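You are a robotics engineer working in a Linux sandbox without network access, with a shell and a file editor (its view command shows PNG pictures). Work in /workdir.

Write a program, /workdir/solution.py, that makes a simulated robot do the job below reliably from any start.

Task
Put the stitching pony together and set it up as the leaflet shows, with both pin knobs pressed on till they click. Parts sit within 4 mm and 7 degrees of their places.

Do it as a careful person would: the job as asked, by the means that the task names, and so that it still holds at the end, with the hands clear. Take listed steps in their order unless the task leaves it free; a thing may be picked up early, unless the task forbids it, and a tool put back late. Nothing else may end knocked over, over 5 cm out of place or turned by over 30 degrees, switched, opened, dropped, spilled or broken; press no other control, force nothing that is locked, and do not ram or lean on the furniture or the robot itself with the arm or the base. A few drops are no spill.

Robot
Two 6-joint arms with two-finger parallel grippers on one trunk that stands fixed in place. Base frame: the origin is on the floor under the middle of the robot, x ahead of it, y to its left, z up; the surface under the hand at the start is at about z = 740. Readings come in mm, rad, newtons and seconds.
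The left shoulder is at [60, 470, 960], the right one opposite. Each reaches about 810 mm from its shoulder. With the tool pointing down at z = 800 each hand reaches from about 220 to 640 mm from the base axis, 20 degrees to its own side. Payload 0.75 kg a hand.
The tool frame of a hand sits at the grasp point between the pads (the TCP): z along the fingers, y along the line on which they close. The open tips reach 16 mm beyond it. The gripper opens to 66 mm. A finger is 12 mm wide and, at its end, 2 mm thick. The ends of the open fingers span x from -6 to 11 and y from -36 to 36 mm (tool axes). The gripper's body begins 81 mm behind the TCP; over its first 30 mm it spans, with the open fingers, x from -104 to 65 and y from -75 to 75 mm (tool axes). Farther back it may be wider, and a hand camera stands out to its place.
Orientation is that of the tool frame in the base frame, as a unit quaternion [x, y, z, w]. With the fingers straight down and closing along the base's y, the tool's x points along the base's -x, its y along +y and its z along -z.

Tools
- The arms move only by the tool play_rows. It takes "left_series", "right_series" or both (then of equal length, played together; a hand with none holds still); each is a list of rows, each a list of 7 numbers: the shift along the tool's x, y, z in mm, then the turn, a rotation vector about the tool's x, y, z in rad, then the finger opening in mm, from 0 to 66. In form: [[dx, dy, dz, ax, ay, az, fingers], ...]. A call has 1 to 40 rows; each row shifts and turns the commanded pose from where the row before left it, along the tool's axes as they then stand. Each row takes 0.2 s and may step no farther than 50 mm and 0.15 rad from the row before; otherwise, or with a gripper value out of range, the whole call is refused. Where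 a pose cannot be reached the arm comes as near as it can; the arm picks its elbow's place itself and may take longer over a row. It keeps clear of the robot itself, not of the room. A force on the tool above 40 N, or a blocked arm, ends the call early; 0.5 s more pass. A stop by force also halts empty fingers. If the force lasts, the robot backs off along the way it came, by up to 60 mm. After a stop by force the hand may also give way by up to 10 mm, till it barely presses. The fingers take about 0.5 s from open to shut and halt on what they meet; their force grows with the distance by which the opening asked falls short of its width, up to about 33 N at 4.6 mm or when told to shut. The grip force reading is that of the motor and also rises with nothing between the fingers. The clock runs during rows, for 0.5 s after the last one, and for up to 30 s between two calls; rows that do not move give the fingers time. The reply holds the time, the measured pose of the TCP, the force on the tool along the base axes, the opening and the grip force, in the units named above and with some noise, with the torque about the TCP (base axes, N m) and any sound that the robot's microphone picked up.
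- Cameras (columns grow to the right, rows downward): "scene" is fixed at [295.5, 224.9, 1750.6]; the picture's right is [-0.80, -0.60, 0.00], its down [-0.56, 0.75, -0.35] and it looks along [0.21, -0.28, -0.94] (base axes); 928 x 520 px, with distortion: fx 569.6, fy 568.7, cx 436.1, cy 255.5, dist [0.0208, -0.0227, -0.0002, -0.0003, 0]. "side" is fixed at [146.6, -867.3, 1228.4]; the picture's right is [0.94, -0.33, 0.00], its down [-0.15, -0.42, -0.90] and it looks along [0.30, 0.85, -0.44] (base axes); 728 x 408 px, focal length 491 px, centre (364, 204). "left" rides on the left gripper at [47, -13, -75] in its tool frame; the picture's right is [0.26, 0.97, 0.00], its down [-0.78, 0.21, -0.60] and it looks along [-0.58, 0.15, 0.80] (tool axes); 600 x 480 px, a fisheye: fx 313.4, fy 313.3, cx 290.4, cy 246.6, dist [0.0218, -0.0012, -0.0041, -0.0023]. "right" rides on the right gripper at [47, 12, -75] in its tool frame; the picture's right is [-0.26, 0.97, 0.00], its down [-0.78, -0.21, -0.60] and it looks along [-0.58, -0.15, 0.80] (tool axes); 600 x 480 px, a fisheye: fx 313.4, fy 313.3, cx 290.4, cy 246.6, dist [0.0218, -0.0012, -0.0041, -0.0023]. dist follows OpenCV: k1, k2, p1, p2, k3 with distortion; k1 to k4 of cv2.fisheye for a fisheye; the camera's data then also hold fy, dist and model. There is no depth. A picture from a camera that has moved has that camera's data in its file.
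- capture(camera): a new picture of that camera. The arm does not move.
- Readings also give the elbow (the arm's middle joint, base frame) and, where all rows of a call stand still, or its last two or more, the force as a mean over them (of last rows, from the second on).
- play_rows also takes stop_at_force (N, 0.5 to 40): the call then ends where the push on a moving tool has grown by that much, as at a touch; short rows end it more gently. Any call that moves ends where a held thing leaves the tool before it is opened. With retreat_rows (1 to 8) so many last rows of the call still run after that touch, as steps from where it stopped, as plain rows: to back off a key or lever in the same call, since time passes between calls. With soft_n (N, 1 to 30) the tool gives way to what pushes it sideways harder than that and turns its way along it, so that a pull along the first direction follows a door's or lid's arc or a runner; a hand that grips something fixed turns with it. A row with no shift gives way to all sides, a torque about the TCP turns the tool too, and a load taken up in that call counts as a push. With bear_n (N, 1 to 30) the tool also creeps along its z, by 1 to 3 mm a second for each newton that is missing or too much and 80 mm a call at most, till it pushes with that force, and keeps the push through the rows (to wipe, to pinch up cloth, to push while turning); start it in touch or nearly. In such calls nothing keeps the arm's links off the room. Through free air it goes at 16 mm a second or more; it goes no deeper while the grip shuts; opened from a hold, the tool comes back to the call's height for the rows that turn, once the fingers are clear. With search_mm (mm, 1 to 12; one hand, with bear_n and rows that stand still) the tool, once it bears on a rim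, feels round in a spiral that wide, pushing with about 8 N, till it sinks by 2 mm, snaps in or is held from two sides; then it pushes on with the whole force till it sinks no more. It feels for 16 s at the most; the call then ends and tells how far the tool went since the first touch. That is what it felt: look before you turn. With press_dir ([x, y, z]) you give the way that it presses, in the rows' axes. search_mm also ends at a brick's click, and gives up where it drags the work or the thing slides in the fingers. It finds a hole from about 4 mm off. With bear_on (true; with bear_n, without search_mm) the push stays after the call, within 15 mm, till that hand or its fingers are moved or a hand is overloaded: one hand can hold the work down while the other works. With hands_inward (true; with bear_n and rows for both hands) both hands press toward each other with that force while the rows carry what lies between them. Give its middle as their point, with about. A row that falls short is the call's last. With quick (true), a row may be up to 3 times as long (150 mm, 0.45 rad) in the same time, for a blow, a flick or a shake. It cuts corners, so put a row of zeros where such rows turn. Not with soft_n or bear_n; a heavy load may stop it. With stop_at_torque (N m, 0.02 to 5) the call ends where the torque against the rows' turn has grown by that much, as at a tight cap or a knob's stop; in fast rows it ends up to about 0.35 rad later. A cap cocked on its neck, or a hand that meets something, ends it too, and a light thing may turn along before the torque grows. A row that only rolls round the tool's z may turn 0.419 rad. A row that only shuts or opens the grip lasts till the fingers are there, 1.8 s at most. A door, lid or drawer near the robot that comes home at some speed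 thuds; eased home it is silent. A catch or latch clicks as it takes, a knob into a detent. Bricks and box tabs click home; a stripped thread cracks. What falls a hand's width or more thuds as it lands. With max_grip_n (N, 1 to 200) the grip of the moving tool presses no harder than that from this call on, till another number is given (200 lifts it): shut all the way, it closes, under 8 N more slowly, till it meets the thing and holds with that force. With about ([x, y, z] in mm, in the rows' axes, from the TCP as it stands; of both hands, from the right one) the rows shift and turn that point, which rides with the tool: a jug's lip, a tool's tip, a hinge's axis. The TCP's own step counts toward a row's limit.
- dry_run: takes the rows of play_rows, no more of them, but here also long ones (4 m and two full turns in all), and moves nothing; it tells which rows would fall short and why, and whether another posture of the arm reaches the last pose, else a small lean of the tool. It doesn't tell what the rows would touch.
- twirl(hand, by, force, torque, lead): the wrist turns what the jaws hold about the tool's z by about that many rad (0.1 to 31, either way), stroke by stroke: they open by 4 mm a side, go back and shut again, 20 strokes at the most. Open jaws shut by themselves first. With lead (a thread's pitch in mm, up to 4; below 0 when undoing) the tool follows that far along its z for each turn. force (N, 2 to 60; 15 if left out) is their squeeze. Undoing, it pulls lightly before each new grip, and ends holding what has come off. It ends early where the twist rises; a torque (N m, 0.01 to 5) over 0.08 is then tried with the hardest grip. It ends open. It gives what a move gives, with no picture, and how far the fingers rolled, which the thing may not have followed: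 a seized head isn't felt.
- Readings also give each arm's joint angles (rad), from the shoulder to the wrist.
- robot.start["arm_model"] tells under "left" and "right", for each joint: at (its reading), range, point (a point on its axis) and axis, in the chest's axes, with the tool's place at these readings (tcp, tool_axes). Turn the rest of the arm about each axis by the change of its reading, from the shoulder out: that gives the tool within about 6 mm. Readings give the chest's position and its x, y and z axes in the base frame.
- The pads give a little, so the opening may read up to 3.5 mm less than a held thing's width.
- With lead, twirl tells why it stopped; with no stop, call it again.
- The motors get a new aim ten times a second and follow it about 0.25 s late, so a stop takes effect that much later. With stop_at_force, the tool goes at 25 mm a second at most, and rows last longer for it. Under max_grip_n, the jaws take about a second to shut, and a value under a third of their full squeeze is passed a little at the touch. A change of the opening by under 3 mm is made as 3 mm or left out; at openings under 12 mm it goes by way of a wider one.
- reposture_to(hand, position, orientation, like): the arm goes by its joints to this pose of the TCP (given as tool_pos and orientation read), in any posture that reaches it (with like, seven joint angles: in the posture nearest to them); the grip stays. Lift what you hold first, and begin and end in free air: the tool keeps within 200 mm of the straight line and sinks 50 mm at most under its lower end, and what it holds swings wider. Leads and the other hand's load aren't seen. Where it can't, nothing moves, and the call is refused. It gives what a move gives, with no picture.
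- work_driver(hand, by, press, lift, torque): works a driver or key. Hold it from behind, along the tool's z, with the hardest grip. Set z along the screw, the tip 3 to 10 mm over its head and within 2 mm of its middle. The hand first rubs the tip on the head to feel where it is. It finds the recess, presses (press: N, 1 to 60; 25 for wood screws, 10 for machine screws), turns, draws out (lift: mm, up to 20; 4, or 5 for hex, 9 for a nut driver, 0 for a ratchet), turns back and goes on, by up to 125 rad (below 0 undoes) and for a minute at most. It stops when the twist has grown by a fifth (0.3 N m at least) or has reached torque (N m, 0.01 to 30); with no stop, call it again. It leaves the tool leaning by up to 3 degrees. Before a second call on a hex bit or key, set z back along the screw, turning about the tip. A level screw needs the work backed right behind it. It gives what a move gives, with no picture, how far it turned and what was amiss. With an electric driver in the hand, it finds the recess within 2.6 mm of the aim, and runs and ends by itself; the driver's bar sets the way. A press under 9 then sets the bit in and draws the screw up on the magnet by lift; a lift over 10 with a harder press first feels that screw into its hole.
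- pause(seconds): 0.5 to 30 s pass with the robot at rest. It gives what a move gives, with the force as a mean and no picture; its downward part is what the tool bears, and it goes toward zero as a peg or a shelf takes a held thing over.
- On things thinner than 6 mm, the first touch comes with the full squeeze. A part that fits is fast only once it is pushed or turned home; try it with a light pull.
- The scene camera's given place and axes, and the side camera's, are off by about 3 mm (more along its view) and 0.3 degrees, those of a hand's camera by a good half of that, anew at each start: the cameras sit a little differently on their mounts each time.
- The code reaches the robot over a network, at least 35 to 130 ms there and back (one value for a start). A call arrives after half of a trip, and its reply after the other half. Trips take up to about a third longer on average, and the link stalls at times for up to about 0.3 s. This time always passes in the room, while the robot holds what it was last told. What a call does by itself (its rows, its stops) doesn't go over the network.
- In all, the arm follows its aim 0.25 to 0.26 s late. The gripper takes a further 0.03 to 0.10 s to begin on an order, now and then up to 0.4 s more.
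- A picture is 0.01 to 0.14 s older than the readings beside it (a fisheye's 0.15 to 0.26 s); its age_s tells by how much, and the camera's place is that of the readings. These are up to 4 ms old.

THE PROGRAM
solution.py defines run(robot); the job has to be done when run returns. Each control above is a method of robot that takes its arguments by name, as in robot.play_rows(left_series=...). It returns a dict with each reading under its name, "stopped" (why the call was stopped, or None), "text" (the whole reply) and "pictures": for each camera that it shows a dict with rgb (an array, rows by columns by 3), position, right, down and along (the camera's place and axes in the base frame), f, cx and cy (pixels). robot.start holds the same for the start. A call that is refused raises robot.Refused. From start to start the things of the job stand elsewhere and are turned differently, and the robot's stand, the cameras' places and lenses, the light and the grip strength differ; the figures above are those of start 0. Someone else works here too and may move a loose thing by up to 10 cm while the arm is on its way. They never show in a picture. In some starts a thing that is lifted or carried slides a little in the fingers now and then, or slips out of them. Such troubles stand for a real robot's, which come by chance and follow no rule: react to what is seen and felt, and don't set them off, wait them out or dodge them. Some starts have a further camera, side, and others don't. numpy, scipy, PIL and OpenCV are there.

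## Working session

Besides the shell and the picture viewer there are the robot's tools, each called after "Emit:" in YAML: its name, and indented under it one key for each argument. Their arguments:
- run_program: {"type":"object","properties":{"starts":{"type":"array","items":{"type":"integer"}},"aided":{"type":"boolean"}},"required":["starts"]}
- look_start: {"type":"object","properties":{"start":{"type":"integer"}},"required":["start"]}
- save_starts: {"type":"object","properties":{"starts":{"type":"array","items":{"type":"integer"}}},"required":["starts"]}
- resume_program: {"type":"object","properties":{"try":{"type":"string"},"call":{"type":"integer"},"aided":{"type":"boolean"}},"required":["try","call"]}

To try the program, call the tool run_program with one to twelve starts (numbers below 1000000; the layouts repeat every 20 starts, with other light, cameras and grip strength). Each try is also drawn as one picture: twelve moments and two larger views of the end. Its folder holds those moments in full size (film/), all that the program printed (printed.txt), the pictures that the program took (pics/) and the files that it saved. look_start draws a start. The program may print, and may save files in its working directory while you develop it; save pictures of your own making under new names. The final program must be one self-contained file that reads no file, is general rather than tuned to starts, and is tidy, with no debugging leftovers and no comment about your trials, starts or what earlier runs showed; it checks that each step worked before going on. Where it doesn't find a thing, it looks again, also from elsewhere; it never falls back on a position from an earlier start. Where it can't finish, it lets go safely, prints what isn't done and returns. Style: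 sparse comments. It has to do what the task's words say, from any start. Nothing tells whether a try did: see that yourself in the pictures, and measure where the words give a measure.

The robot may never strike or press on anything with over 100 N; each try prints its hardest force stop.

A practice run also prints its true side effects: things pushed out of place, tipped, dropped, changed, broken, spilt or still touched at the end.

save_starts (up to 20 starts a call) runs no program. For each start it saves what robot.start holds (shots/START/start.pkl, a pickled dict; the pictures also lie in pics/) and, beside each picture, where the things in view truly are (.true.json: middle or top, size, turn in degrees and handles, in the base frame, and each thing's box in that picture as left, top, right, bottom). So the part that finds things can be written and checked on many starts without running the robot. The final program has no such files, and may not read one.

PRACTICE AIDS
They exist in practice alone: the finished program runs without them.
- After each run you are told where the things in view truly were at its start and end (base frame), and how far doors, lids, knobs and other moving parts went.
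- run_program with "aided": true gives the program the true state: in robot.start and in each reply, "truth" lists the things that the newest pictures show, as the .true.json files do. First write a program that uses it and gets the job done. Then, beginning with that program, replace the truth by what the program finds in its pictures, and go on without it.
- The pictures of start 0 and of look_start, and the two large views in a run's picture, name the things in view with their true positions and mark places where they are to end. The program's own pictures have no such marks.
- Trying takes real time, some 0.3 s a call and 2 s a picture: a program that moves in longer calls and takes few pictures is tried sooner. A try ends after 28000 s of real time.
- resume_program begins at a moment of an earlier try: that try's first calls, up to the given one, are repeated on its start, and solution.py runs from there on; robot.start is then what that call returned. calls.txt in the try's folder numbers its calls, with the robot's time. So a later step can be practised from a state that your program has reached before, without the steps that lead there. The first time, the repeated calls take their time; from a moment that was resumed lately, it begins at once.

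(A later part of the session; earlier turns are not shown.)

```bash
cd /workdir; cat src/j_route.py; grep -n -E "TROUBLE|SEATED|MEND|MISSING|FOUND|PLAN|STAGE|VET|FRAIL|SHOVE|deliver|PRINT|CRASH|BASE|NUDGE" runs/049_start134/log.txt | cut -c1-200 | head -120; ls runs/049_start134 | head -60
```

```text
# ---------------------------------------------------------------- ways, viewpoints and touches

def retreats(limb, q):
    """Postures near q with the hand drawn back or raised, the nearest first."""
    T = limb.tool_at(q)
    inward = unit((limb.origin - T[:3, 3]) * [1, 1, 0])
    return [limb.posture(shifted(T, EZ * up + inward * pull - T[:3, 2] * back)) for up, pull, back in (
        (0, 0, 45), (50, 0, 0), (30, 0, 80), (120, 0, 0), (110, 80, 0), (200, 60, 0), (230, 160, 0))]


def way_out(clearance, limb, q):
    """Postures from q on along the straight way that soonest gives a hemmed-in hand some room."""
    if clearance(q[None], 9)[0] > 8:
        return q[None]
    T, steps = limb.tool_at(q), np.arange(0, 80, 8.)
    ways = np.r_[[-T[:3, 2]], unit(np.delete(grid((-1, 0, 1), (-1, 0, 1), (-1, 0, 1)), 13, 0))]
    Q = limb.posture(poses(T[:3, 3] + ways[:, None] * steps[:, None], np.tile(T[:3, :3], (27, len(steps), 1, 1))))
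    gap = np.full(Q.shape[:2], -np.inf)
    gap[:, 0] = clearance(q[None], 13)[0]
    for k in range(1, len(steps)):
        going = (gap[:, k - 1] > gap[0, 0] - 1) & (gap[:, k - 1] < 12) & (slack(Q[:, k]) > min(slack(q), 0) - .01)
        going &= np.abs(Q[:, k] - Q[:, k - 1]).max(1) < .3
        if going.any():
            gap[going, k] = clearance(Q[going, k], 13)
    way, last = np.unravel_index(np.argmax(gap - np.cumsum((1 - gap / 13) ** 2 + .2, 1)), gap.shape)
    return Q[way, :last + 1]


def route(clearance, limb, a, b, margin):
    """The corners of a way from posture a to posture b that keeps a margin of clearance, or as much as its ends have."""
    def marks(Q):
        cross = np.c_[100 * np.array([EY, -EY, EX, -EX]), np.ones(4)]
        return (limb.tool_at(Q)[:, :3] @ cross.T).reshape(len(Q), -1) / 2

    def clear(u, v):
        Q = np.linspace(u, v, int(norm(np.diff(marks(np.linspace(u, v, 9)), axis=0)).sum() / 14) + 3)[1:-1]
        gone = norm(marks(Q)[:, None] - marks(ends))
        need = np.minimum((spare + .2 * np.maximum(gone - 2 * (24 - margin), np.minimum(gone, 5))).min(1), margin)
        return all((clearance(Q[k::3], margin) >= need[k::3] - 1e-6).all() for k in range(min(3, len(Q))))

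    ends = np.array([a, b])
    spare = clearance(ends, margin) - 2
    if clear(a, b):
        return [b]
    raised = np.array(retreats(limb, a) + retreats(limb, b) + [PARK[limb.hand]])
    pairs = raised[RNG.integers(len(raised), size=(2, 40))]
    mixed = pairs[0] + (pairs[1] - pairs[0]) * RNG.uniform(size=(40, 6)) + RNG.normal(size=(40, 6)) * .1
    nodes = np.vstack([raised, mixed])
    nodes = nodes[slack(nodes) > 0]
    nodes = np.vstack([ends, nodes[clearance(nodes, margin) >= np.minimum(spare.min() + 4, margin) - 1e-6]])
    length, tested = norm((nodes[:, None] - nodes) * [3, 3, 2, 1, 1, .7]) + .25, set()
    for _ in range(120):
        before = dijkstra(length, indices=0, return_predecessors=True)[1]
        if before[1] < 0:
            break
        path = [1]
        while path[0]:
            path.insert(0, before[path[0]])
        for i, j in zip(path, path[1:]):
            if (i, j) not in tested and not clear(nodes[i], nodes[j]):
                length[i, j] = length[j, i] = 0
                break
            tested.add((i, j))
        else:
            return list(nodes[path[1:]])
    return None


def vantages(room, limb, watched, blockers, across=None, near=None, far=1.):
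    """Postures, best first, from which a hand's camera sees the watched points, if it can at right angles to across."""
    target = watched.mean(0)
    spots = grid(np.array([170, 230, 310]) * far, np.arange(24) * np.pi / 12, np.array([12, 25, 40, 60]) * DEG)
    ways = (spin(2, spots[:, 1]) @ spin(1, -spots[:, 2]))[:, :, 0]
    eyes = target + ways * spots[:, :1]
    Q = limb.posture(limb.gazes(target, eyes, np.arange(12) * np.pi / 6))
    cost = .5 * strain(Q) + .15 * norm(Q - (limb.joints.q if near is None else near)) + (spots[:, :1] / 250) ** 2
    cost += 0 if across is None else 4 * (ways @ across)[:, None] ** 2
    for k in np.flatnonzero(np.isfinite(cost).any(1)):
        cost[k] += 6 * (cast(blockers, eyes[k], unit(watched - eyes[k]))[0] < norm(watched - eyes[k])).mean()
    order = np.argsort(cost, axis=None)[:np.isfinite(cost).sum()]
    for first in range(0, len(order), 40):
        some = Q.reshape(-1, 6)[order[first:first + 40]]
        yield from some[room.arm_gap(limb, some, OPEN, 30) > 28]


def efforts(room, limb, Ts, shifts, opening, cost, count):
    """Adds to the cost of tool poses that of moving through the shifts; only so many of the best are kept."""
    Q = np.array([limb.posture(poses(Ts[:, :3, 3] + shift, Ts[:, :3, :3])) for shift in shifts])
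    cost = cost + strain(Q, -.005).max(0) + 2 * norm(Q[0] - Q[-1])
    best = np.argsort(cost)[:min(np.isfinite(cost).sum(), count)]
    gap = np.zeros(len(Ts))
    if len(best):
        gap[best] = np.min([room.arm_gap(limb, q[best], opening, 8) for q in Q], 0)
    return np.where(gap > 1, cost + (8 - gap) ** 2 / 14, np.inf)


def hand_gap(thing, Ts, opening):
    return np.min([gaps(shape, Us, thing.shape, thing.pose, 8) for shape, Us in finger_poses(Ts, opening) + [(PALM, Ts)]], 0)


def random_turns(count):
    return Rotation.from_quat(RNG.normal(size=(count, 4))).as_matrix()


def touches(thing, room, limb, spot, way, opening, travel):
    """The best tool pose, and its cost, in which the fingertips press on a spot of a thing and can follow it."""
    R = random_turns(12000)
    R = R[(R[:, :, 2] @ way > .15) & (R[:, 2, 2] < .1)][:2500]
    if opening:
        y = unit(np.cross(way, np.cross(R[:, :, 1], way)))
        x = unit(np.cross(y, R[:, :, 2]))
        R = np.stack([x, y, np.cross(x, y)], -1)
    for aside, a, b in itertools.product((np.eye(3) - np.outer(way, way)) * 2.8, (1, -1), (1, -1)):
        R = R[thing.shape.distance(apply(inv(thing.pose), spot + a * aside + b * R[:, :, 1] * opening / 2 + 3 * way)) < 0]
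    if not len(R):
        return None, np.inf
    Ts = poses(spot - (R @ tip_corner(way @ R)[:, :, None])[..., 0], R)
    cost = efforts(room, limb, Ts, np.outer([-16, 0, travel], way), opening, 1.5 * (1 - R[:, :, 2] @ way) ** 2, 150)
    able = np.flatnonzero(np.isfinite(cost))
    gap = hand_gap(thing, pose(-5 * way) @ Ts[able], opening)
    cost[able] += np.where(gap > 1.7, np.maximum(4 - gap, 0) ** 2 / 2, np.inf)
    return Ts[cost.argmin()], cost.min()


def tip_corner(way):
    """The point of the fingertips that leads in a direction given in the tool's axes."""
    return TIP + EX * 5.15 * np.clip(10 * way[..., :1], -1, 1)


def nudges(thing, room, limb, count=4000):
    """Ways to move a thing over the table with the fingers at its side: tool poses, shifts, costs, and its end poses."""
    shape, T = thing.shape, thing.pose
    spots, ways = apply(T, shape.face), -shape.face_normal @ T[:3, :3].T * [1, 1, 0]
    spots[:, 2] = np.maximum(spots[:, 2] - 8, TABLE + 4)
    fit = norm(ways) > .8
    for aside in (-6, 6):
        fit &= shape.distance(apply(inv(T), spots + 5 * ways + aside * np.cross(EZ, ways) + EZ * 6)) < 0
    k = RNG.choice(np.flatnonzero(fit), count) if fit.any() else np.zeros(0, int)
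    spots, noise = spots[k], RNG.normal(size=(3, len(k), 3))
    ways = unit(ways[k] + noise[0] * [.25, .25, 0])
    z = unit(noise[1] * .4 + unit(thing.middle - limb.origin) - EZ)
    y = unit(np.cross(z, ways * RNG.choice([1, -1], (len(k), 1))) + noise[2] * .2)
    x = unit(np.cross(y, z))
    R = np.stack([x, np.cross(z, x), z], -1)
    Ts = poses(spots - R @ TIP, R)
    fit = np.flatnonzero((z[:, 2] < -.4) & (slack(limb.posture(poses(Ts[:, :3, 3] - 12 * ways, R))) > 0))[:900]
    Ts, spots, ways = Ts[fit], spots[fit], ways[fit]
    shifts = ways * RNG.uniform(20, 75, (len(fit), 1))
    hook, close = np.zeros(len(Ts)), np.arange(len(Ts))
    for _ in range(7):
        close = close[hand_gap(thing, Ts[close], NUDGE_OPENING) < 0]
        Ts[close, :3, 3] -= 4 * ways[close]
        hook[close] += 4
    cost = np.where(hook < 26, (hook / 18) ** 2, np.inf)
    ends, middle = np.tile(T, (len(Ts), 1, 1)), apply(T, shape.centre)
    lever, gyration = spots - middle, np.mean(norm((apply(T, shape.face) - middle)[:, :2])) ** 2
    for _ in range(5):
        turn = spin(2, np.cross(lever, shifts)[:, 2] / 5 / (gyration + norm(lever[:, :2]) ** 2))
        ends = poses(spots + shifts / 5 - (turn @ spots[:, :, None])[..., 0], turn) @ ends
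        spots, lever = spots + shifts / 5, (turn @ lever[:, :, None])[..., 0]
        able = np.flatnonzero(np.isfinite(cost))
        cost[able[~keeps_clear(thing, room, ends[able])]] = np.inf
    cost = efforts(room, limb, Ts, [-7 * ways, 0, shifts / 2, shifts], NUDGE_OPENING, cost, 400)
    return [a[np.isfinite(cost)] for a in (Ts, shifts, cost, ends)]


def keeps_clear(thing, room, Ts):
    """Whether a thing, moved over the table to each of the poses, is clear of the others or no nearer to them than now."""
    gap = room.gap(thing.shape, pose(EZ * 6) @ np.r_[thing.pose[None], Ts], 5)
    return gap[1:] > gap[0] - 1
34:36/16   BASE [0.0 0.5 1.2 1.1 1.1 0.9 2.3 0.5 0.0 0.0 0.0 0.0 0.8 0.8 0.1 1.3]
35:36/16   VET spacer [389.8 372.3 761.9] inf inf
36:36/16 STAGE jaw (left left) 9.42 [498.6 590.5 747.9]
57:53/22   deliver jaw relay [498.6 590.5 747.9] [-1.0 0.0 0.1]
72:68/27   VET knob [633.1 82.2 749.0] 2.19 inf
73:68/27 STAGE knob (left left) 12.69 [353.5 -4.4 740.0]
99:86/36 FOUND knob True 0.91 [631.7 16.2 749.0] [-0.0 -0.0 1.0]
100:86/36   VET knob [631.7 16.2 749.0] inf inf
101:86/36   FRAIL knob False inf
102:86/36   FRAIL knob True inf
110:90/37 PLAN spacer (left) 4.75 grasp [-0.0 -16.4 36.6] [0.0 0.7 -0.7] 31.00 0
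131:107/43   deliver spacer seat [534.8 69.2 769.6] [-0.0 -0.0 1.0]
198:164/57   deliver spacer seat [534.8 69.2 769.6] [-0.0 -0.0 1.0]
239:196/67   SEATED spacer True [0.4 0.4 0.9] [0.4 0.2 0.4 0.1 -0.0 -0.9]
241:198/69 PLAN jaw (left) 5.31 grasp [19.0 0.0 130.0] [-1.0 0.0 -0.0] 43.80 0
264:217/75   deliver jaw seat [536.4 45.2 753.6] [0.0 -0.0 1.0]
312:260/85   SEATED jaw True [0.4 1.9 0.7] [1.2 -2.5 0.3 -0.4 -0.5 0.1]
314:262/87 PLAN jaw (left) 4.87 grasp [-9.7 0.0 112.7] [0.6 0.0 -0.8] 43.80 0
337:282/93   deliver jaw seat [536.9 93.1 753.7] [-0.0 -0.0 1.0]
385:323/103   SEATED jaw True [-0.1 0.2 0.3] [0.4 0.3 -0.2 0.1 -0.3 0.0]
387:325/105 PLAN cover (left left) 10.02 grasp [-0.0 -3.4 29.9] [0.0 0.5 -0.9] 18.00 0
412:344/111   deliver cover relay [519.3 414.8 740.0] [0.0 0.0 1.0]
427:360/116 PLAN cover (left) 4.78 grasp [5.7 0.0 24.7] [-0.6 0.0 -0.8] 50.50 0
450:377/122   deliver cover seat [537.8 59.1 902.3] [0.0 -0.0 1.0]
502:411/132   SEATED cover True [-0.6 0.5 0.4] [-0.2 -0.1 0.1 -0.1 -1.1 -0.5]
504:413/134 PLAN cover (right left) 10.13 grasp [-3.0 0.0 24.0] [-0.0 0.0 -1.0] 50.50 0
528:431/140   deliver cover relay [358.9 -11.1 740.0] [0.0 0.0 1.0]
543:446/145 PLAN cover (left) 5.12 grasp [-7.4 0.0 28.9] [0.5 0.0 -0.9] 50.50 0
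568:465/151   deliver cover seat [537.0 78.8 901.7] [0.0 0.0 1.0]
615:496/161   SEATED cover True [0.2 0.8 1.1] [-1.0 -0.1 -0.0 0.3 0.7 0.0]
617:498/163 PLAN draw bar (right) 6.61 grasp [66.6 -0.0 -2.4] [-0.7 0.0 0.7] 33.60 0
639:516/169   deliver draw bar seat [536.7 68.2 810.0] [-0.0 0.0 1.0]
718:585/179   SEATED draw bar True [-0.3 0.6 0.4] [-0.3 0.6 0.2 0.4 -0.0 -0.2]
720:587/181 PLAN washer (right left) 12.35 grasp [0.0 -14.9 40.3] [0.0 0.6 -0.8] 11.80 0
744:607/187   deliver washer relay [364.9 -50.4 740.0] [0.0 0.0 1.0]
758:621/192 PLAN washer (left) 5.90 grasp [3.8 0.0 29.0] [-0.4 0.0 -0.9] 39.60 0
784:643/198   deliver washer seat [539.5 108.9 800.5] [0.0 0.0 1.0]
801:651/202   SHOVE draw bar right -0.29 0.15
851:698/206   SHOVED draw bar [-0.8 1.7 1.0]
855:699/207   SEATED washer True [-0.4 1.1 2.3] [-0.2 -0.1 0.8 0.7 -1.8 1.2]
857:701/209 PLAN wedge (right left) 14.39 grasp [8.9 0.0 49.6] [-0.9 0.0 -0.5] 19.60 0
881:721/215   deliver wedge relay [364.5 49.7 748.8] [1.0 0.0 -0.0]
896:736/220 PLAN wedge (left) 6.81 grasp [11.5 0.0 51.5] [-1.0 0.0 -0.1] 19.60 0
921:757/226   deliver wedge seat [541.4 124.8 794.9] [-0.0 0.0 1.0]
995:806/236   SEATED wedge True [1.1 0.1 4.2] [-1.1 1.8 1.5 0.4 3.0 1.7]
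997:808/238 PLAN reel pin (left) 4.01 grasp [3.0 0.0 48.0] [0.0 0.0 -1.0] 9.90 0
1022:829/244   deliver reel pin seat [569.4 197.3 748.0] [0.0 0.0 1.0]
1063:860/254   SEATED reel pin True [-0.1 0.4 0.4] [-0.0 0.1 -0.1 -0.1 -0.4 0.2]
1065:862/256 PLAN reel pin (left) 4.01 grasp [3.0 0.0 48.0] [0.0 0.0 -1.0] 9.90 0
1088:881/262   deliver reel pin seat [513.6 198.0 748.0] [0.0 0.0 1.0]
1130:913/272   SEATED reel pin True [-0.1 0.5 0.3] [0.0 -0.3 -0.1 0.2 -0.3 0.1]
1132:915/274 PLAN blue reel (right left) 8.84 grasp [-0.4 1.4 36.8] [-0.0 0.1 -1.0] 37 0
1155:934/280   deliver blue reel relay [360.9 -11.2 740.0] [0.0 0.0 1.0]
1169:948/285 PLAN blue reel (left) 4.00 grasp [3.0 0.0 27.5] [0.0 0.0 -1.0] 37 0
1194:970/291   deliver blue reel seat [569.6 197.4 764.2] [0.0 -0.0 1.0]
1264:1023/301   SEATED blue reel True [-0.1 0.5 0.4] [-0.8 0.7 0.4 0.3 0.4 0.3]
1266:1025/303 PLAN gold reel (right left) 8.85 grasp [-2.4 -2.4 27.1] [0.1 0.1 -1.0] 37 0
1290:1046/309   deliver gold reel relay [356.7 -24.7 740.0] [0.0 0.0 1.0]
1306:1062/314 PLAN gold reel (left) 4.00 grasp [2.9 0.8 27.5] [0.0 0.0 -1.0] 37 0
1328:1081/320   deliver gold reel seat [513.3 197.8 764.1] [0.0 0.0 1.0]
1393:1128/330   SEATED gold reel True [-0.7 0.6 0.3] [-0.4 -0.9 -0.0 0.1 -0.2 -0.1]
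1395:1130/332 PLAN knob (right left) 10.43 grasp [3.0 0.0 23.0] [0.0 0.0 -1.0] 20.90 0
1423:1152/338   deliver knob relay [354.9 0.5 740.0] [0.0 0.0 1.0]
1438:1167/343 PLAN knob (left) 4.85 grasp [-2.6 1.5 23.0] [-0.0 0.0 -1.0] 20.90 0
1465:1188/349   deliver knob seat [513.3 198.1 816.2] [0.0 -0.0 1.0]
1534:1226/361   SEATED knob True [0.2 0.4 0.7] [0.2 -0.1 1.1 -0.9 -0.4 0.5]
1536:1228/363   FRAIL knob False inf
1537:1228/363   FRAIL knob True inf
1545:1232/364 TROUBLE no way to place the knob
1561:1248/371 FOUND knob True 0.92 [631.7 16.4 749.0] [0.0 -0.0 1.0]
1562:1248/371   FRAIL knob False inf
1563:1248/371   FRAIL knob True inf
1571:1252/372 TROUBLE no way to place the knob
1587:1268/379 FOUND knob True 0.90 [631.7 16.1 749.0] [-0.0 0.0 1.0]
1588:1268/379   FRAIL knob False inf
1589:1268/379   FRAIL knob True inf
1597:1272/380 TROUBLE no way to place the knob
1613:1288/387 FOUND knob True 0.92 [631.7 16.7 749.0] [-0.0 0.0 1.0]
1614:1288/387   FRAIL knob False inf
1615:1288/387   FRAIL knob True inf
1623:1292/388 TROUBLE no way to place the knob
1639:1308/395 FOUND knob True 0.77 [631.6 16.4 749.5] [-0.4 -0.2 0.9]
1640:1308/395   VET knob [631.6 16.4 749.5] inf inf
1641:1308/395   FRAIL knob False inf
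1642:1308/395   FRAIL knob True inf
1650:1312/396   FRAIL knob False inf
1651:1312/396   FRAIL knob True inf
1657:1314/397 TROUBLE no way to place the knob
1673:1330/404 FOUND knob True 0.89 [631.8 16.2 749.4] [0.1 -0.0 1.0]
1674:1330/404   VET knob [631.8 16.2 749.4] inf inf
1675:1330/404   FRAIL knob False inf
1676:1330/404   FRAIL knob True inf
1684:1334/405   FRAIL knob False inf
1685:1334/405   FRAIL knob True inf
1691:1336/406 TROUBLE no way to place the knob
1707:1352/413 FOUND knob True 0.89 [631.7 16.0 749.0] [0.0 0.0 1.0]
1708:1352/413   FRAIL knob False inf
1709:1352/413   FRAIL knob True inf
1717:1356/414 TROUBLE no way to place the knob
1733:1372/421 FOUND knob True 0.79 [631.5 16.1 749.0] [-0.3 -0.3 0.9]
1734:1372/421   VET knob [631.5 16.1 749.0] inf inf
1735:1372/421   FRAIL knob False inf
1736:1372/421   FRAIL knob True inf
1744:1376/422   FRAIL knob False inf
1745:1376/422   FRAIL knob True inf
1751:1378/423 TROUBLE no way to place the knob
1752:1378/423 PRINT Giving up: no way to place the knob
1755:1381/423 PRINT Not done: knob, needle case, beeswax
calls.txt
film
film.png
log.txt
my
pics
printed.txt
shots.pkl
snap0.pkl
snap1023.pkl
snap1060.pkl
snap1128.pkl
snap1165.pkl
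snap1226.pkl
snap1233.pkl
snap1253.pkl
snap1273.pkl
snap1293.pkl
snap1315.pkl
snap1337.pkl
snap1357.pkl
snap196.pkl
snap260.pkl
snap323.pkl
snap34.pkl
snap358.pkl
snap411.pkl
snap444.pkl
snap496.pkl
snap585.pkl
snap619.pkl
snap66.pkl
snap699.pkl
snap72.pkl
snap734.pkl
snap806.pkl
snap860.pkl
snap913.pkl
snap946.pkl
solution.py
```

```bash
cd /workdir; ls runs/049_start134/*.pkl | xargs -n1 basename | tr '\n' ' '; sed -n 70,112p runs/049_start134/log.txt | cut -c1-220; cat dev/wrap.py; ls dev/t*.py | tr '\n' ' '
```

```text
shots.pkl snap0.pkl snap1023.pkl snap1060.pkl snap1128.pkl snap1165.pkl snap1226.pkl snap1233.pkl snap1253.pkl snap1273.pkl snap1293.pkl snap1315.pkl snap1337.pkl snap1357.pkl snap196.pkl snap260.pkl snap323.pkl snap34.pkl snap358.pkl snap411.pkl snap444.pkl snap496.pkl snap585.pkl snap619.pkl snap66.pkl snap699.pkl snap72.pkl snap734.pkl snap806.pkl snap860.pkl snap913.pkl snap946.pkl 66/25     look left jaw (True 0.00 0.95 181 1.08) [0.3 0.0 0.1 0.1 -0.1 -0.0]
66/25 == advance cpu 42.21 t 143.50
68/27   VET knob [633.1 82.2 749.0] 2.19 inf
68/27 STAGE knob (left left) 12.69 [353.5 -4.4 740.0]
68/27   way left 1 24 2 1
69/27 travel left miss [-1.2 -10.1 13.7 -11.0 -12.7 13.1]
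70/28     look left base (True 0.00 0.93 390 1.06) [-0.0 0.0 0.0 0.0 -0.0 -0.0]
70/28     look left knob (True 0.00 0.89 48 0.34) [0.1 -0.3 0.0 -0.0 -0.0 0.4]
70/28   reversed? knob (28.38 -4.52) 
70/28   way left 1 24 2 1
71/28 travel left miss [0.5 2.0 4.0 -0.7 4.3 -2.7]
72/29   reversed? knob (-21.36 -26.32) 
72/29     look left base (True 0.00 0.88 205 0.82) [0.0 -0.0 -0.0 -0.0 -0.0 0.0]
72/29     look left knob (False 0.00 0.00 53 0.00) [0.0 0.0 0.0 0.0 0.0 0.0]
72/29 == advance cpu 53.27 t 165.60
74/31   way left 1 24 1 1
75/31 travel left miss [1.6 -2.2 10.7 1.8 -5.6 6.9]
78/33 HINT knob True 0.71 [631.1 17.6 750.6]
78/33   way left 1 24 1 1
79/33 travel left miss [0.7 0.8 0.9 1.3 -7.7 0.3]
80/34     look left base (True 0.00 0.89 383 0.78) [0.0 -0.0 -0.0 -0.0 0.0 0.0]
80/34   way left 1 24 1 1
81/34 travel left miss [0.9 -1.9 3.2 -3.6 -1.2 8.0]
82/35     look left base (True 0.00 0.88 290 1.14) [-0.0 -0.0 0.0 0.0 0.0 0.0]
82/35   way left 1 24 1 1
83/35 travel left miss [1.3 6.6 -5.7 2.7 3.9 -2.1]
84/35   way right 1 24 1 1
85/35 travel right miss [2.1 -9.7 23.7 4.0 -17.2 -8.9]
86/36     look right base (True 0.00 0.86 293 0.56) [0.0 0.0 -0.0 0.0 -0.0 -0.0]
86/36 FOUND knob True 0.91 [631.7 16.2 749.0] [-0.0 -0.0 1.0]
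86/36   VET knob [631.7 16.2 749.0] inf inf
86/36   FRAIL knob False inf
86/36   FRAIL knob True inf
86/36   way right 1 24 1 1
87/36 travel right miss [3.8 2.6 0.8 -4.0 -4.6 2.4]
88/36   way left 1 24 1 1
89/36 travel left miss [-5.2 2.6 -7.7 2.0 2.4 -9.5]
90/37     look left base (True 0.00 0.85 378 1.15) [-0.0 0.0 -0.0 -0.0 0.0 -0.0]
90/37     look left knob (True 0.00 0.93 35 0.28) [-0.4 -0.3 -0.0 -0.0 0.0 0.2]
90/37   reversed? knob (20.81 -6.03) 
90/37 PLAN spacer (left) 4.75 grasp [-0.0 -16.4 36.6] [0.0 0.7 -0.7] 31.00 0
90/37   way left 1 24 2 1
91/37 travel left miss [0.5 -2.0 -6.1 -3.2 5.3 4.9]
# ---- dev wrapper
import pickle as _pk, time as _time, json as _json, os as _os, traceback as _tb
np.set_printoptions(suppress=True, precision=2, linewidth=220, floatmode='fixed')
_S = dict(calls=0, pics=0, t=0.)
def _f(x):
    if isinstance(x, Exception) and not isinstance(x, Trouble): return 'CRASH ' + _tb.format_exc()[-1500:].replace('\n', '|')
    if isinstance(x, (float, np.floating)): return '%.2f' % x
    if isinstance(x, np.ndarray): return '[' + ' '.join('%.1f' % v for v in x.ravel()) + ']'
    if isinstance(x, (tuple, list)): return '(' + ' '.join(map(_f, x)) + ')'
    return str(x).replace('\n', '|')
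_KINDS = {k: v for k, v in globals().items() if isinstance(v, Kind)}
_FIX = {**_KINDS, **{k + '.shape': v.shape for k, v in _KINDS.items()}, 'PALM': PALM, 'UNK': UNKNOWN, 'UL': UPPER_LINK, 'FL': FORE_LINK, 'F1': FINGER_SHADOWS[1], 'F2': FINGER_SHADOWS[-1]}
_FIX.update({'class.' + k: v for k, v in list(globals().items()) if isinstance(v, type) and v.__module__ == Kind.__module__})
class _P(_pk.Pickler):
    ids = {id(v): k for k, v in _FIX.items()}
    def persistent_id(self, o): return 'robot' if isinstance(o, _Robot) else self.ids.get(id(o))
class _U(_pk.Unpickler):
    def persistent_load(self, k): return _S.get('robot') if k == 'robot' else _FIX[k]
def note(*a):
    if isinstance(a[0], np.ndarray): return
    if isinstance(a[0], Shot):
        s = a[0]; s.refresh()
        with open('shots.pkl', 'ab') as f: _P(f).dump(dict(n=s.number, call=_S['calls'], name=s.name, pose=s.pose, bodies=s.world.bodies(), blockers=s.blockers))
        return
    with open('log.txt', 'a') as f: f.write('%d/%d %s\n' % (_S['calls'], _S['pics'], ' '.join(map(_f, a))))
class _Robot:
    def __init__(self, r): self.r, self.start, self.Refused = r, r.start, r.Refused
    def __getattr__(self, name):
        def call(**k):
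            _S['calls'] += 1
            out = getattr(self.r, name)(**k)
            if name == 'capture':
                _S['pics'] += 1
                if 'heard' in (out.get('text') or ''): note('  TEXT capture', out['text'][-200:])
                if _S['pics'] == 1: note('  KEYS', list(out), out.get('text'))
                p = dict(out['pictures'][k['camera']]); ok, buf = cv2.imencode('.png', p.pop('rgb'), [cv2.IMWRITE_PNG_COMPRESSION, 1])
                _os.makedirs('my', exist_ok=True); _pk.dump((p, buf), open('my/%d.pkl' % _S['pics'], 'wb'))
            else:
                _S['t'] = out.get('t', _S['t'])
                odd = [l for l in out['text'].split('\n') if not l.startswith(('t:', 'left_', 'right_', 'chest', 'left joints', 'right joints', 'stopped'))]
                if odd or out['stopped']: note('  TEXT', out['stopped'], odd)
            return out
        return call
_shoot = Rig.shoot
def _shoot2(self, name):
    s = _shoot(self, name); s.number = _S['pics']; return s
Rig.shoot = _shoot2
_advance = Job.advance
def _advance2(self):
    if not any(a.held for a in self.arms.values()):
        with open('snap%d.pkl' % _S['calls'], 'wb') as f: _P(f).dump((self, {k: _S[k] for k in ('calls', 'pics')}))
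    note('== advance', 'cpu', _time.process_time(), 't', _S['t'])
    if _S['calls'] > _CFG.get('calls', 3000): return False
    if _CFG.get('seats') is not None and sum(t.seat is not None for t in self.scene.parts) >= _CFG['seats']: return False
    return _advance(self)
Job.advance = _advance2
_run = run
def run(robot):
    global _CFG, Job
    cv2.setNumThreads(1)
    _CFG = _json.load(open('/workdir/dev/cfg.json'))
    _S['robot'] = robot = _Robot(robot)
    if _CFG.get('resume'):
        job, st = _U(open(_CFG['resume'], 'rb')).load(); _S.update(st)
        [(a.__dict__.setdefault('pushing', None), a.__dict__.setdefault('told', a.opening)) for a in job.arms.values()]; [s.__dict__.update({k: v for k, v in n.__dict__.items() if k not in s.__dict__ or k in ('force', 'out', 'T', 'lean', 'deep')}) for s, n in zip(job.seats, [x for st in leaflet_steps(None) for x in st])]
        job.take(robot.start); Job = lambda r: job
    import builtins; builtins.print = lambda *a: note('PRINT', *a)
    try: _run(robot)
    except Exception: note('CRASH', _tb.format_exc()[-1500:])
    note('== end', 'cpu', _time.process_time(), 't', _S['t'])
dev/t1.py dev/t10.py dev/t11.py dev/t12.py dev/t13.py dev/t14.py dev/t15.py dev/t16.py dev/t17.py dev/t18.py dev/t19.py dev/t2.py dev/t20.py dev/t21.py dev/t22.py dev/t23.py dev/t24.py dev/t25.py dev/t26.py dev/t27.py dev/t28.py dev/t29.py dev/t3.py dev/t30.py dev/t31.py dev/t32.py dev/t33.py dev/t34.py dev/t35.py dev/t36.py dev/t37.py dev/t38.py dev/t39.py dev/t4.py dev/t40.py dev/t41.py dev/t42.py dev/t43.py dev/t44.py dev/t45.py dev/t5.py dev/t6.py dev/t7.py dev/t8.py dev/t9.py 
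```

View /workdir/runs/049_start134/film.png

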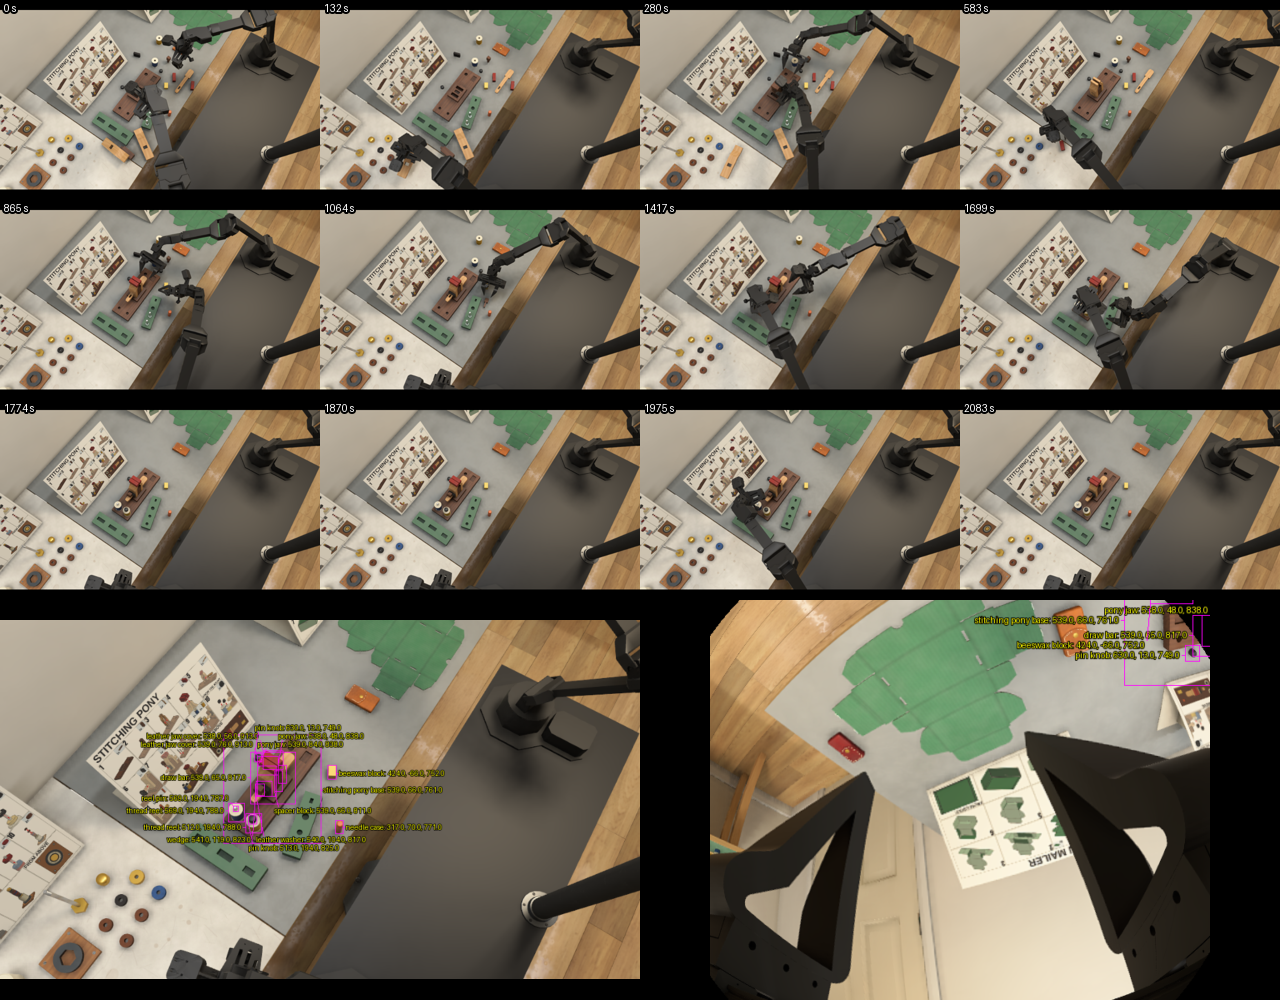

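```bash
cd /workdir/dev; cat t45.py | head -40; cat t44.py | head -30; cat ../src/c_robot.py | sed -n 1,103p
```

```text
"""t45.py run : replays the survey of a dev run and repeats the search for the covers"""
from sv import *
import sys
def survey_shots(run):
    W=Scene(SH); S=[]; n=0
    first=min(int(f.split('snap')[1][:-4]) for f in glob.glob(run+'/snap*.pkl') if not f.endswith('snap0.pkl'))
    d=_U(open(run+'/snap%d.pkl'%first,'rb')).load() if 0 else None
    count=int([l for l in open(run+'/log.txt') if '== advance' in l][1].split()[0].split('/')[1])
    for n in range(1,count+1):
        p=picture(run,n); pos=np.array(p['position']); name='scene' if pos[2]>1600 else 'side' if pos[1]<-800 else None
        if name is None: name='left' if n<=count-6 else 'right'
        for h in HANDS: W.limbs[h].read(PARK[h],OPEN)
        if name in HANDS: W.limbs[name].read(posture(shifted(camera_pose(p)@inv(camera_mount(name)),-SH[name])),OPEN)
        S.append(Shot(W,name,p))
    return W,S
if __name__=='__main__':
    run=glob.glob('/workdir/runs/'+sys.argv[1]+'*')[0]
    W,S=survey_shots(run); print(len(S),W.calibrate(S)); W.chart(S); S=list(W.revisit(S))
    for th in W.parts[4:6]:
        print(th.middle,th.pose[2,2],th.merit)
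        se=Search(th.kind,S,W.bodies([th]),False,1.25,W.clutter[:0])
        print([ (round(f.T[2,2]),round(f.mark),round(f.merit,2)) for f in (se.settle(th.pose,v) for v in [4]*10+[6]*6)])
        for v in (4,6):
          ev=se.showing(th.pose,v)
          for U in (th.pose,th.pose@COVER.about_middle(rx(np.pi))):
            f=Fit(COVER.shape,U,spread_of(U,(2,2,.4),(.3,.3,4),COVER.shape.middle),[e.shot for e in ev],se.others); print(round(U[2,2]),f.hits,f.inner_hits,f.points,se.score(U[None],se.count,ev))
import pickle,glob,numpy as np,collections
D=[x for f in glob.glob('/tmp/rev_*.pkl') for x in pickle.load(open(f,'rb'))]
def mark(h,i,p): return h+i-.4*p
for kind in ('cover','knob','reel pin','needle case','spacer','wedge'):
    X=[x for x in D if x[2]==kind and not (x[0]=='043_start100' and kind=='cover') and x[9]>20]
    for lo,hi in ((0,.2),(.2,.4),(.4,.6),(.6,1)):
        d=np.array([mark(*x[10:13])-mark(*x[7:10]) for x in X if lo<=abs(x[5])<hi])
        if len(d): print(kind,lo,hi,len(d),np.round(np.percentile(d,[0,5,25,50,75,95,99,100]),1))
for x in [x for x in D if x[0]=='043_start100' and x[2]=='cover' and x[1]<170]:
    print(x[1],x[3],'%.0f cos %.2f z %.0f'%x[4:7],np.round(x[7:13]),'%.1f'%(mark(*x[10:13])-mark(*x[7:10])))
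# ---------------------------------------------------------------- the robot's build

UPPER_ARM = np.array([59.55, 0, 300])
FOREARM, HAND_LENGTH = 300., 199.7
JOINT_LOW = np.array([-2.6, -1.7, .42, -2.95, .22, -2.95])
JOINT_HIGH = np.array([2.6, 1.225, 2.9, 2.95, 2.05, 2.95])
OPEN = 66.
TIP, PAD = np.array([3.8, 0, 16.1]), np.array([3., 0, 9])
HAND_BALLS = np.array([(0, 0, -48, 76), (-4, 0, -104, 88), (-100, 0, -113, 37)], float)
COMPLIANCE = np.array([2.9, 2.9, 2.4, 9, 9, 9]) * 1e-6


def spin(axis, a):
    R = np.zeros(np.shape(a) + (3, 3))
    i, j = (axis + 1) % 3, (axis + 2) % 3
    R[..., axis, axis], R[..., i, i], R[..., j, j] = 1, np.cos(a), np.cos(a)
    R[..., j, i], R[..., i, j] = np.sin(a), -np.sin(a)
    return R


def poses(p, R):
    T = np.zeros(np.shape(R)[:-2] + (4, 4))
    T[..., :3, :3], T[..., :3, 3], T[..., 3, 3] = R, p, 1
    return T


def links(q):
    """Poses of upper arm, forearm and tool as seen from the shoulder, for any number of postures."""
    a = np.moveaxis(np.asarray(q, float), -1, 0)
    upper = spin(2, a[0]) @ spin(1, a[1])
    fore = upper @ spin(1, a[2])
    tool = fore @ spin(2, a[3]) @ spin(1, a[4]) @ spin(2, a[5])
    elbow = upper @ UPPER_ARM
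    return poses(0, upper), poses(elbow, fore), poses(elbow + fore[..., 2] * FOREARM + tool[..., 2] * HAND_LENGTH, tool)


def posture(T):
    """Joint angles for tool poses seen from the shoulder; out of reach, the elbow comes out straight."""
    x, y, z = np.moveaxis(T[..., :3, 3] - T[..., :3, 2] * HAND_LENGTH, -1, 0)
    upper, lean, r = norm(UPPER_ARM), np.arctan2(UPPER_ARM[0], UPPER_ARM[2]), np.hypot(x, y)
    bend = np.arccos(np.clip((r * r + z * z - upper ** 2 - FOREARM ** 2) / (2 * upper * FOREARM), -1, 1))
    yaw = np.arctan2(y, x)
    lift = np.arctan2(r, z) - np.arctan2(FOREARM * np.sin(bend), upper + FOREARM * np.cos(bend)) - lean
    M = spin(1, -(lift + bend + lean)) @ spin(2, -yaw) @ T[..., :3, :3]
    return np.stack([yaw, lift, bend + lean, np.arctan2(M[..., 1, 2], M[..., 0, 2]),
                     np.arccos(np.clip(M[..., 2, 2], -1, 1)), np.arctan2(M[..., 2, 1], -M[..., 2, 0])], -1)


def slack(q):
    return np.minimum(q - JOINT_LOW, JOINT_HIGH - q).min(-1)


def overreach(origin, T):
    """How far the wrist would have to go beyond its reach for the tool to stand at T."""
    wrist = T[..., :3, 3] - T[..., :3, 2] * HAND_LENGTH - origin
    elbow = spin(1, JOINT_HIGH[1]) @ UPPER_ARM
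    return np.hypot(np.maximum(norm(wrist[..., :2]) - elbow[0], 0), wrist[..., 2] - elbow[2]) - FOREARM


def tool_jacobian(q):
    """Small motion of the tool, in its own axes, for each joint."""
    upper, fore, tool = links(q)
    wrist = apply(tool, -EZ * HAND_LENGTH)
    axes = np.array([EZ, upper[:3, 1], upper[:3, 1], fore[:3, 2], fore[:3, :3] @ rz(q[3])[:, 1], tool[:3, 2]])
    arms = tool[:3, 3] - np.array([np.zeros(3), np.zeros(3), fore[:3, 3], wrist, wrist, wrist])
    return np.hstack([np.cross(axes, arms) @ tool[:3, :3], axes @ tool[:3, :3]]).T


def trunk_gap(origin, q):
    """How far the hand is from where the robot holds it off its own trunk."""
    tool = links(q)[2]
    P = HAND_BALLS[:, :3] @ tool[..., :3, :3].swapaxes(-1, -2) + tool[..., None, :3, 3] + origin
    ledge = norm(np.maximum(P[..., ::2] - (159, 824), 0)) - HAND_BALLS[:, 3]
    post = np.hypot(norm(P[..., 1, :2] - origin[:2]), np.maximum(P[..., 1, 2] - 834, 0)) - 194
    return np.minimum(ledge.min(-1), post)


def camera_mount(hand):
    side = 1 if hand == 'left' else -1
    along = unit([-.577, side * .1527, .8024])
    down = unit(np.cross(along, [side * .256, .9667, 0]))
    return pose((47.15, -side * 12.45, -75.4), np.c_[np.cross(down, along), down, along])


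def finger(side, extra=0.):
    """One finger, grown by extra, with its pad's plane at y = 0."""
    def across(a, b):
        return side * (a - extra), side * (b + extra)
    blade = stack([(16.1 + extra, (-1.3 - extra, 9 + extra), across(.05, .55)),
                   (-46, (-23 - extra, 20.9 + extra), across(5.9, 29.6))], BLACK)
    return Shape(blade, box((-24 - extra, 27.7 + extra), across(6, 27), (-83, -44 + extra), BLACK))


FINGERS = {side: finger(side) for side in (1, -1)}
FINGER_SHADOWS = {side: finger(side, 2.) for side in (1, -1)}
PALM = Shape(box((-32, 22), 150, (-106, -81), BLACK), box((-36, 32), 76, (-225, -106), BLACK),
             box((-110, -32), 48, (-146, -98), BLACK), box((22, 65), 50, (-106, -76), BLACK), step=3)
UPPER_LINK = Shape(box((-38, 38), 80, (-60, 330), BLACK), box((0, 100), 90, (255, 340), BLACK), step=6)
FORE_LINK = Shape(box(70, 84, (-40, 325), BLACK), step=6)
PLATFORM = Shape(box((-100, 182), 1320, (740, 800), BLACK),
                 *[box(about(60, w), about(y, w), (790, top), BLACK)
                   for y in (-470, 470) for w, top in ((170, 885), (100, 1000))], step=12)
PARK = {'left': np.array([.3, -.6, 1.9, 0, 1.5, 0]), 'right': np.array([-.3, -.6, 1.9, 0, 1.5, 0])}
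```

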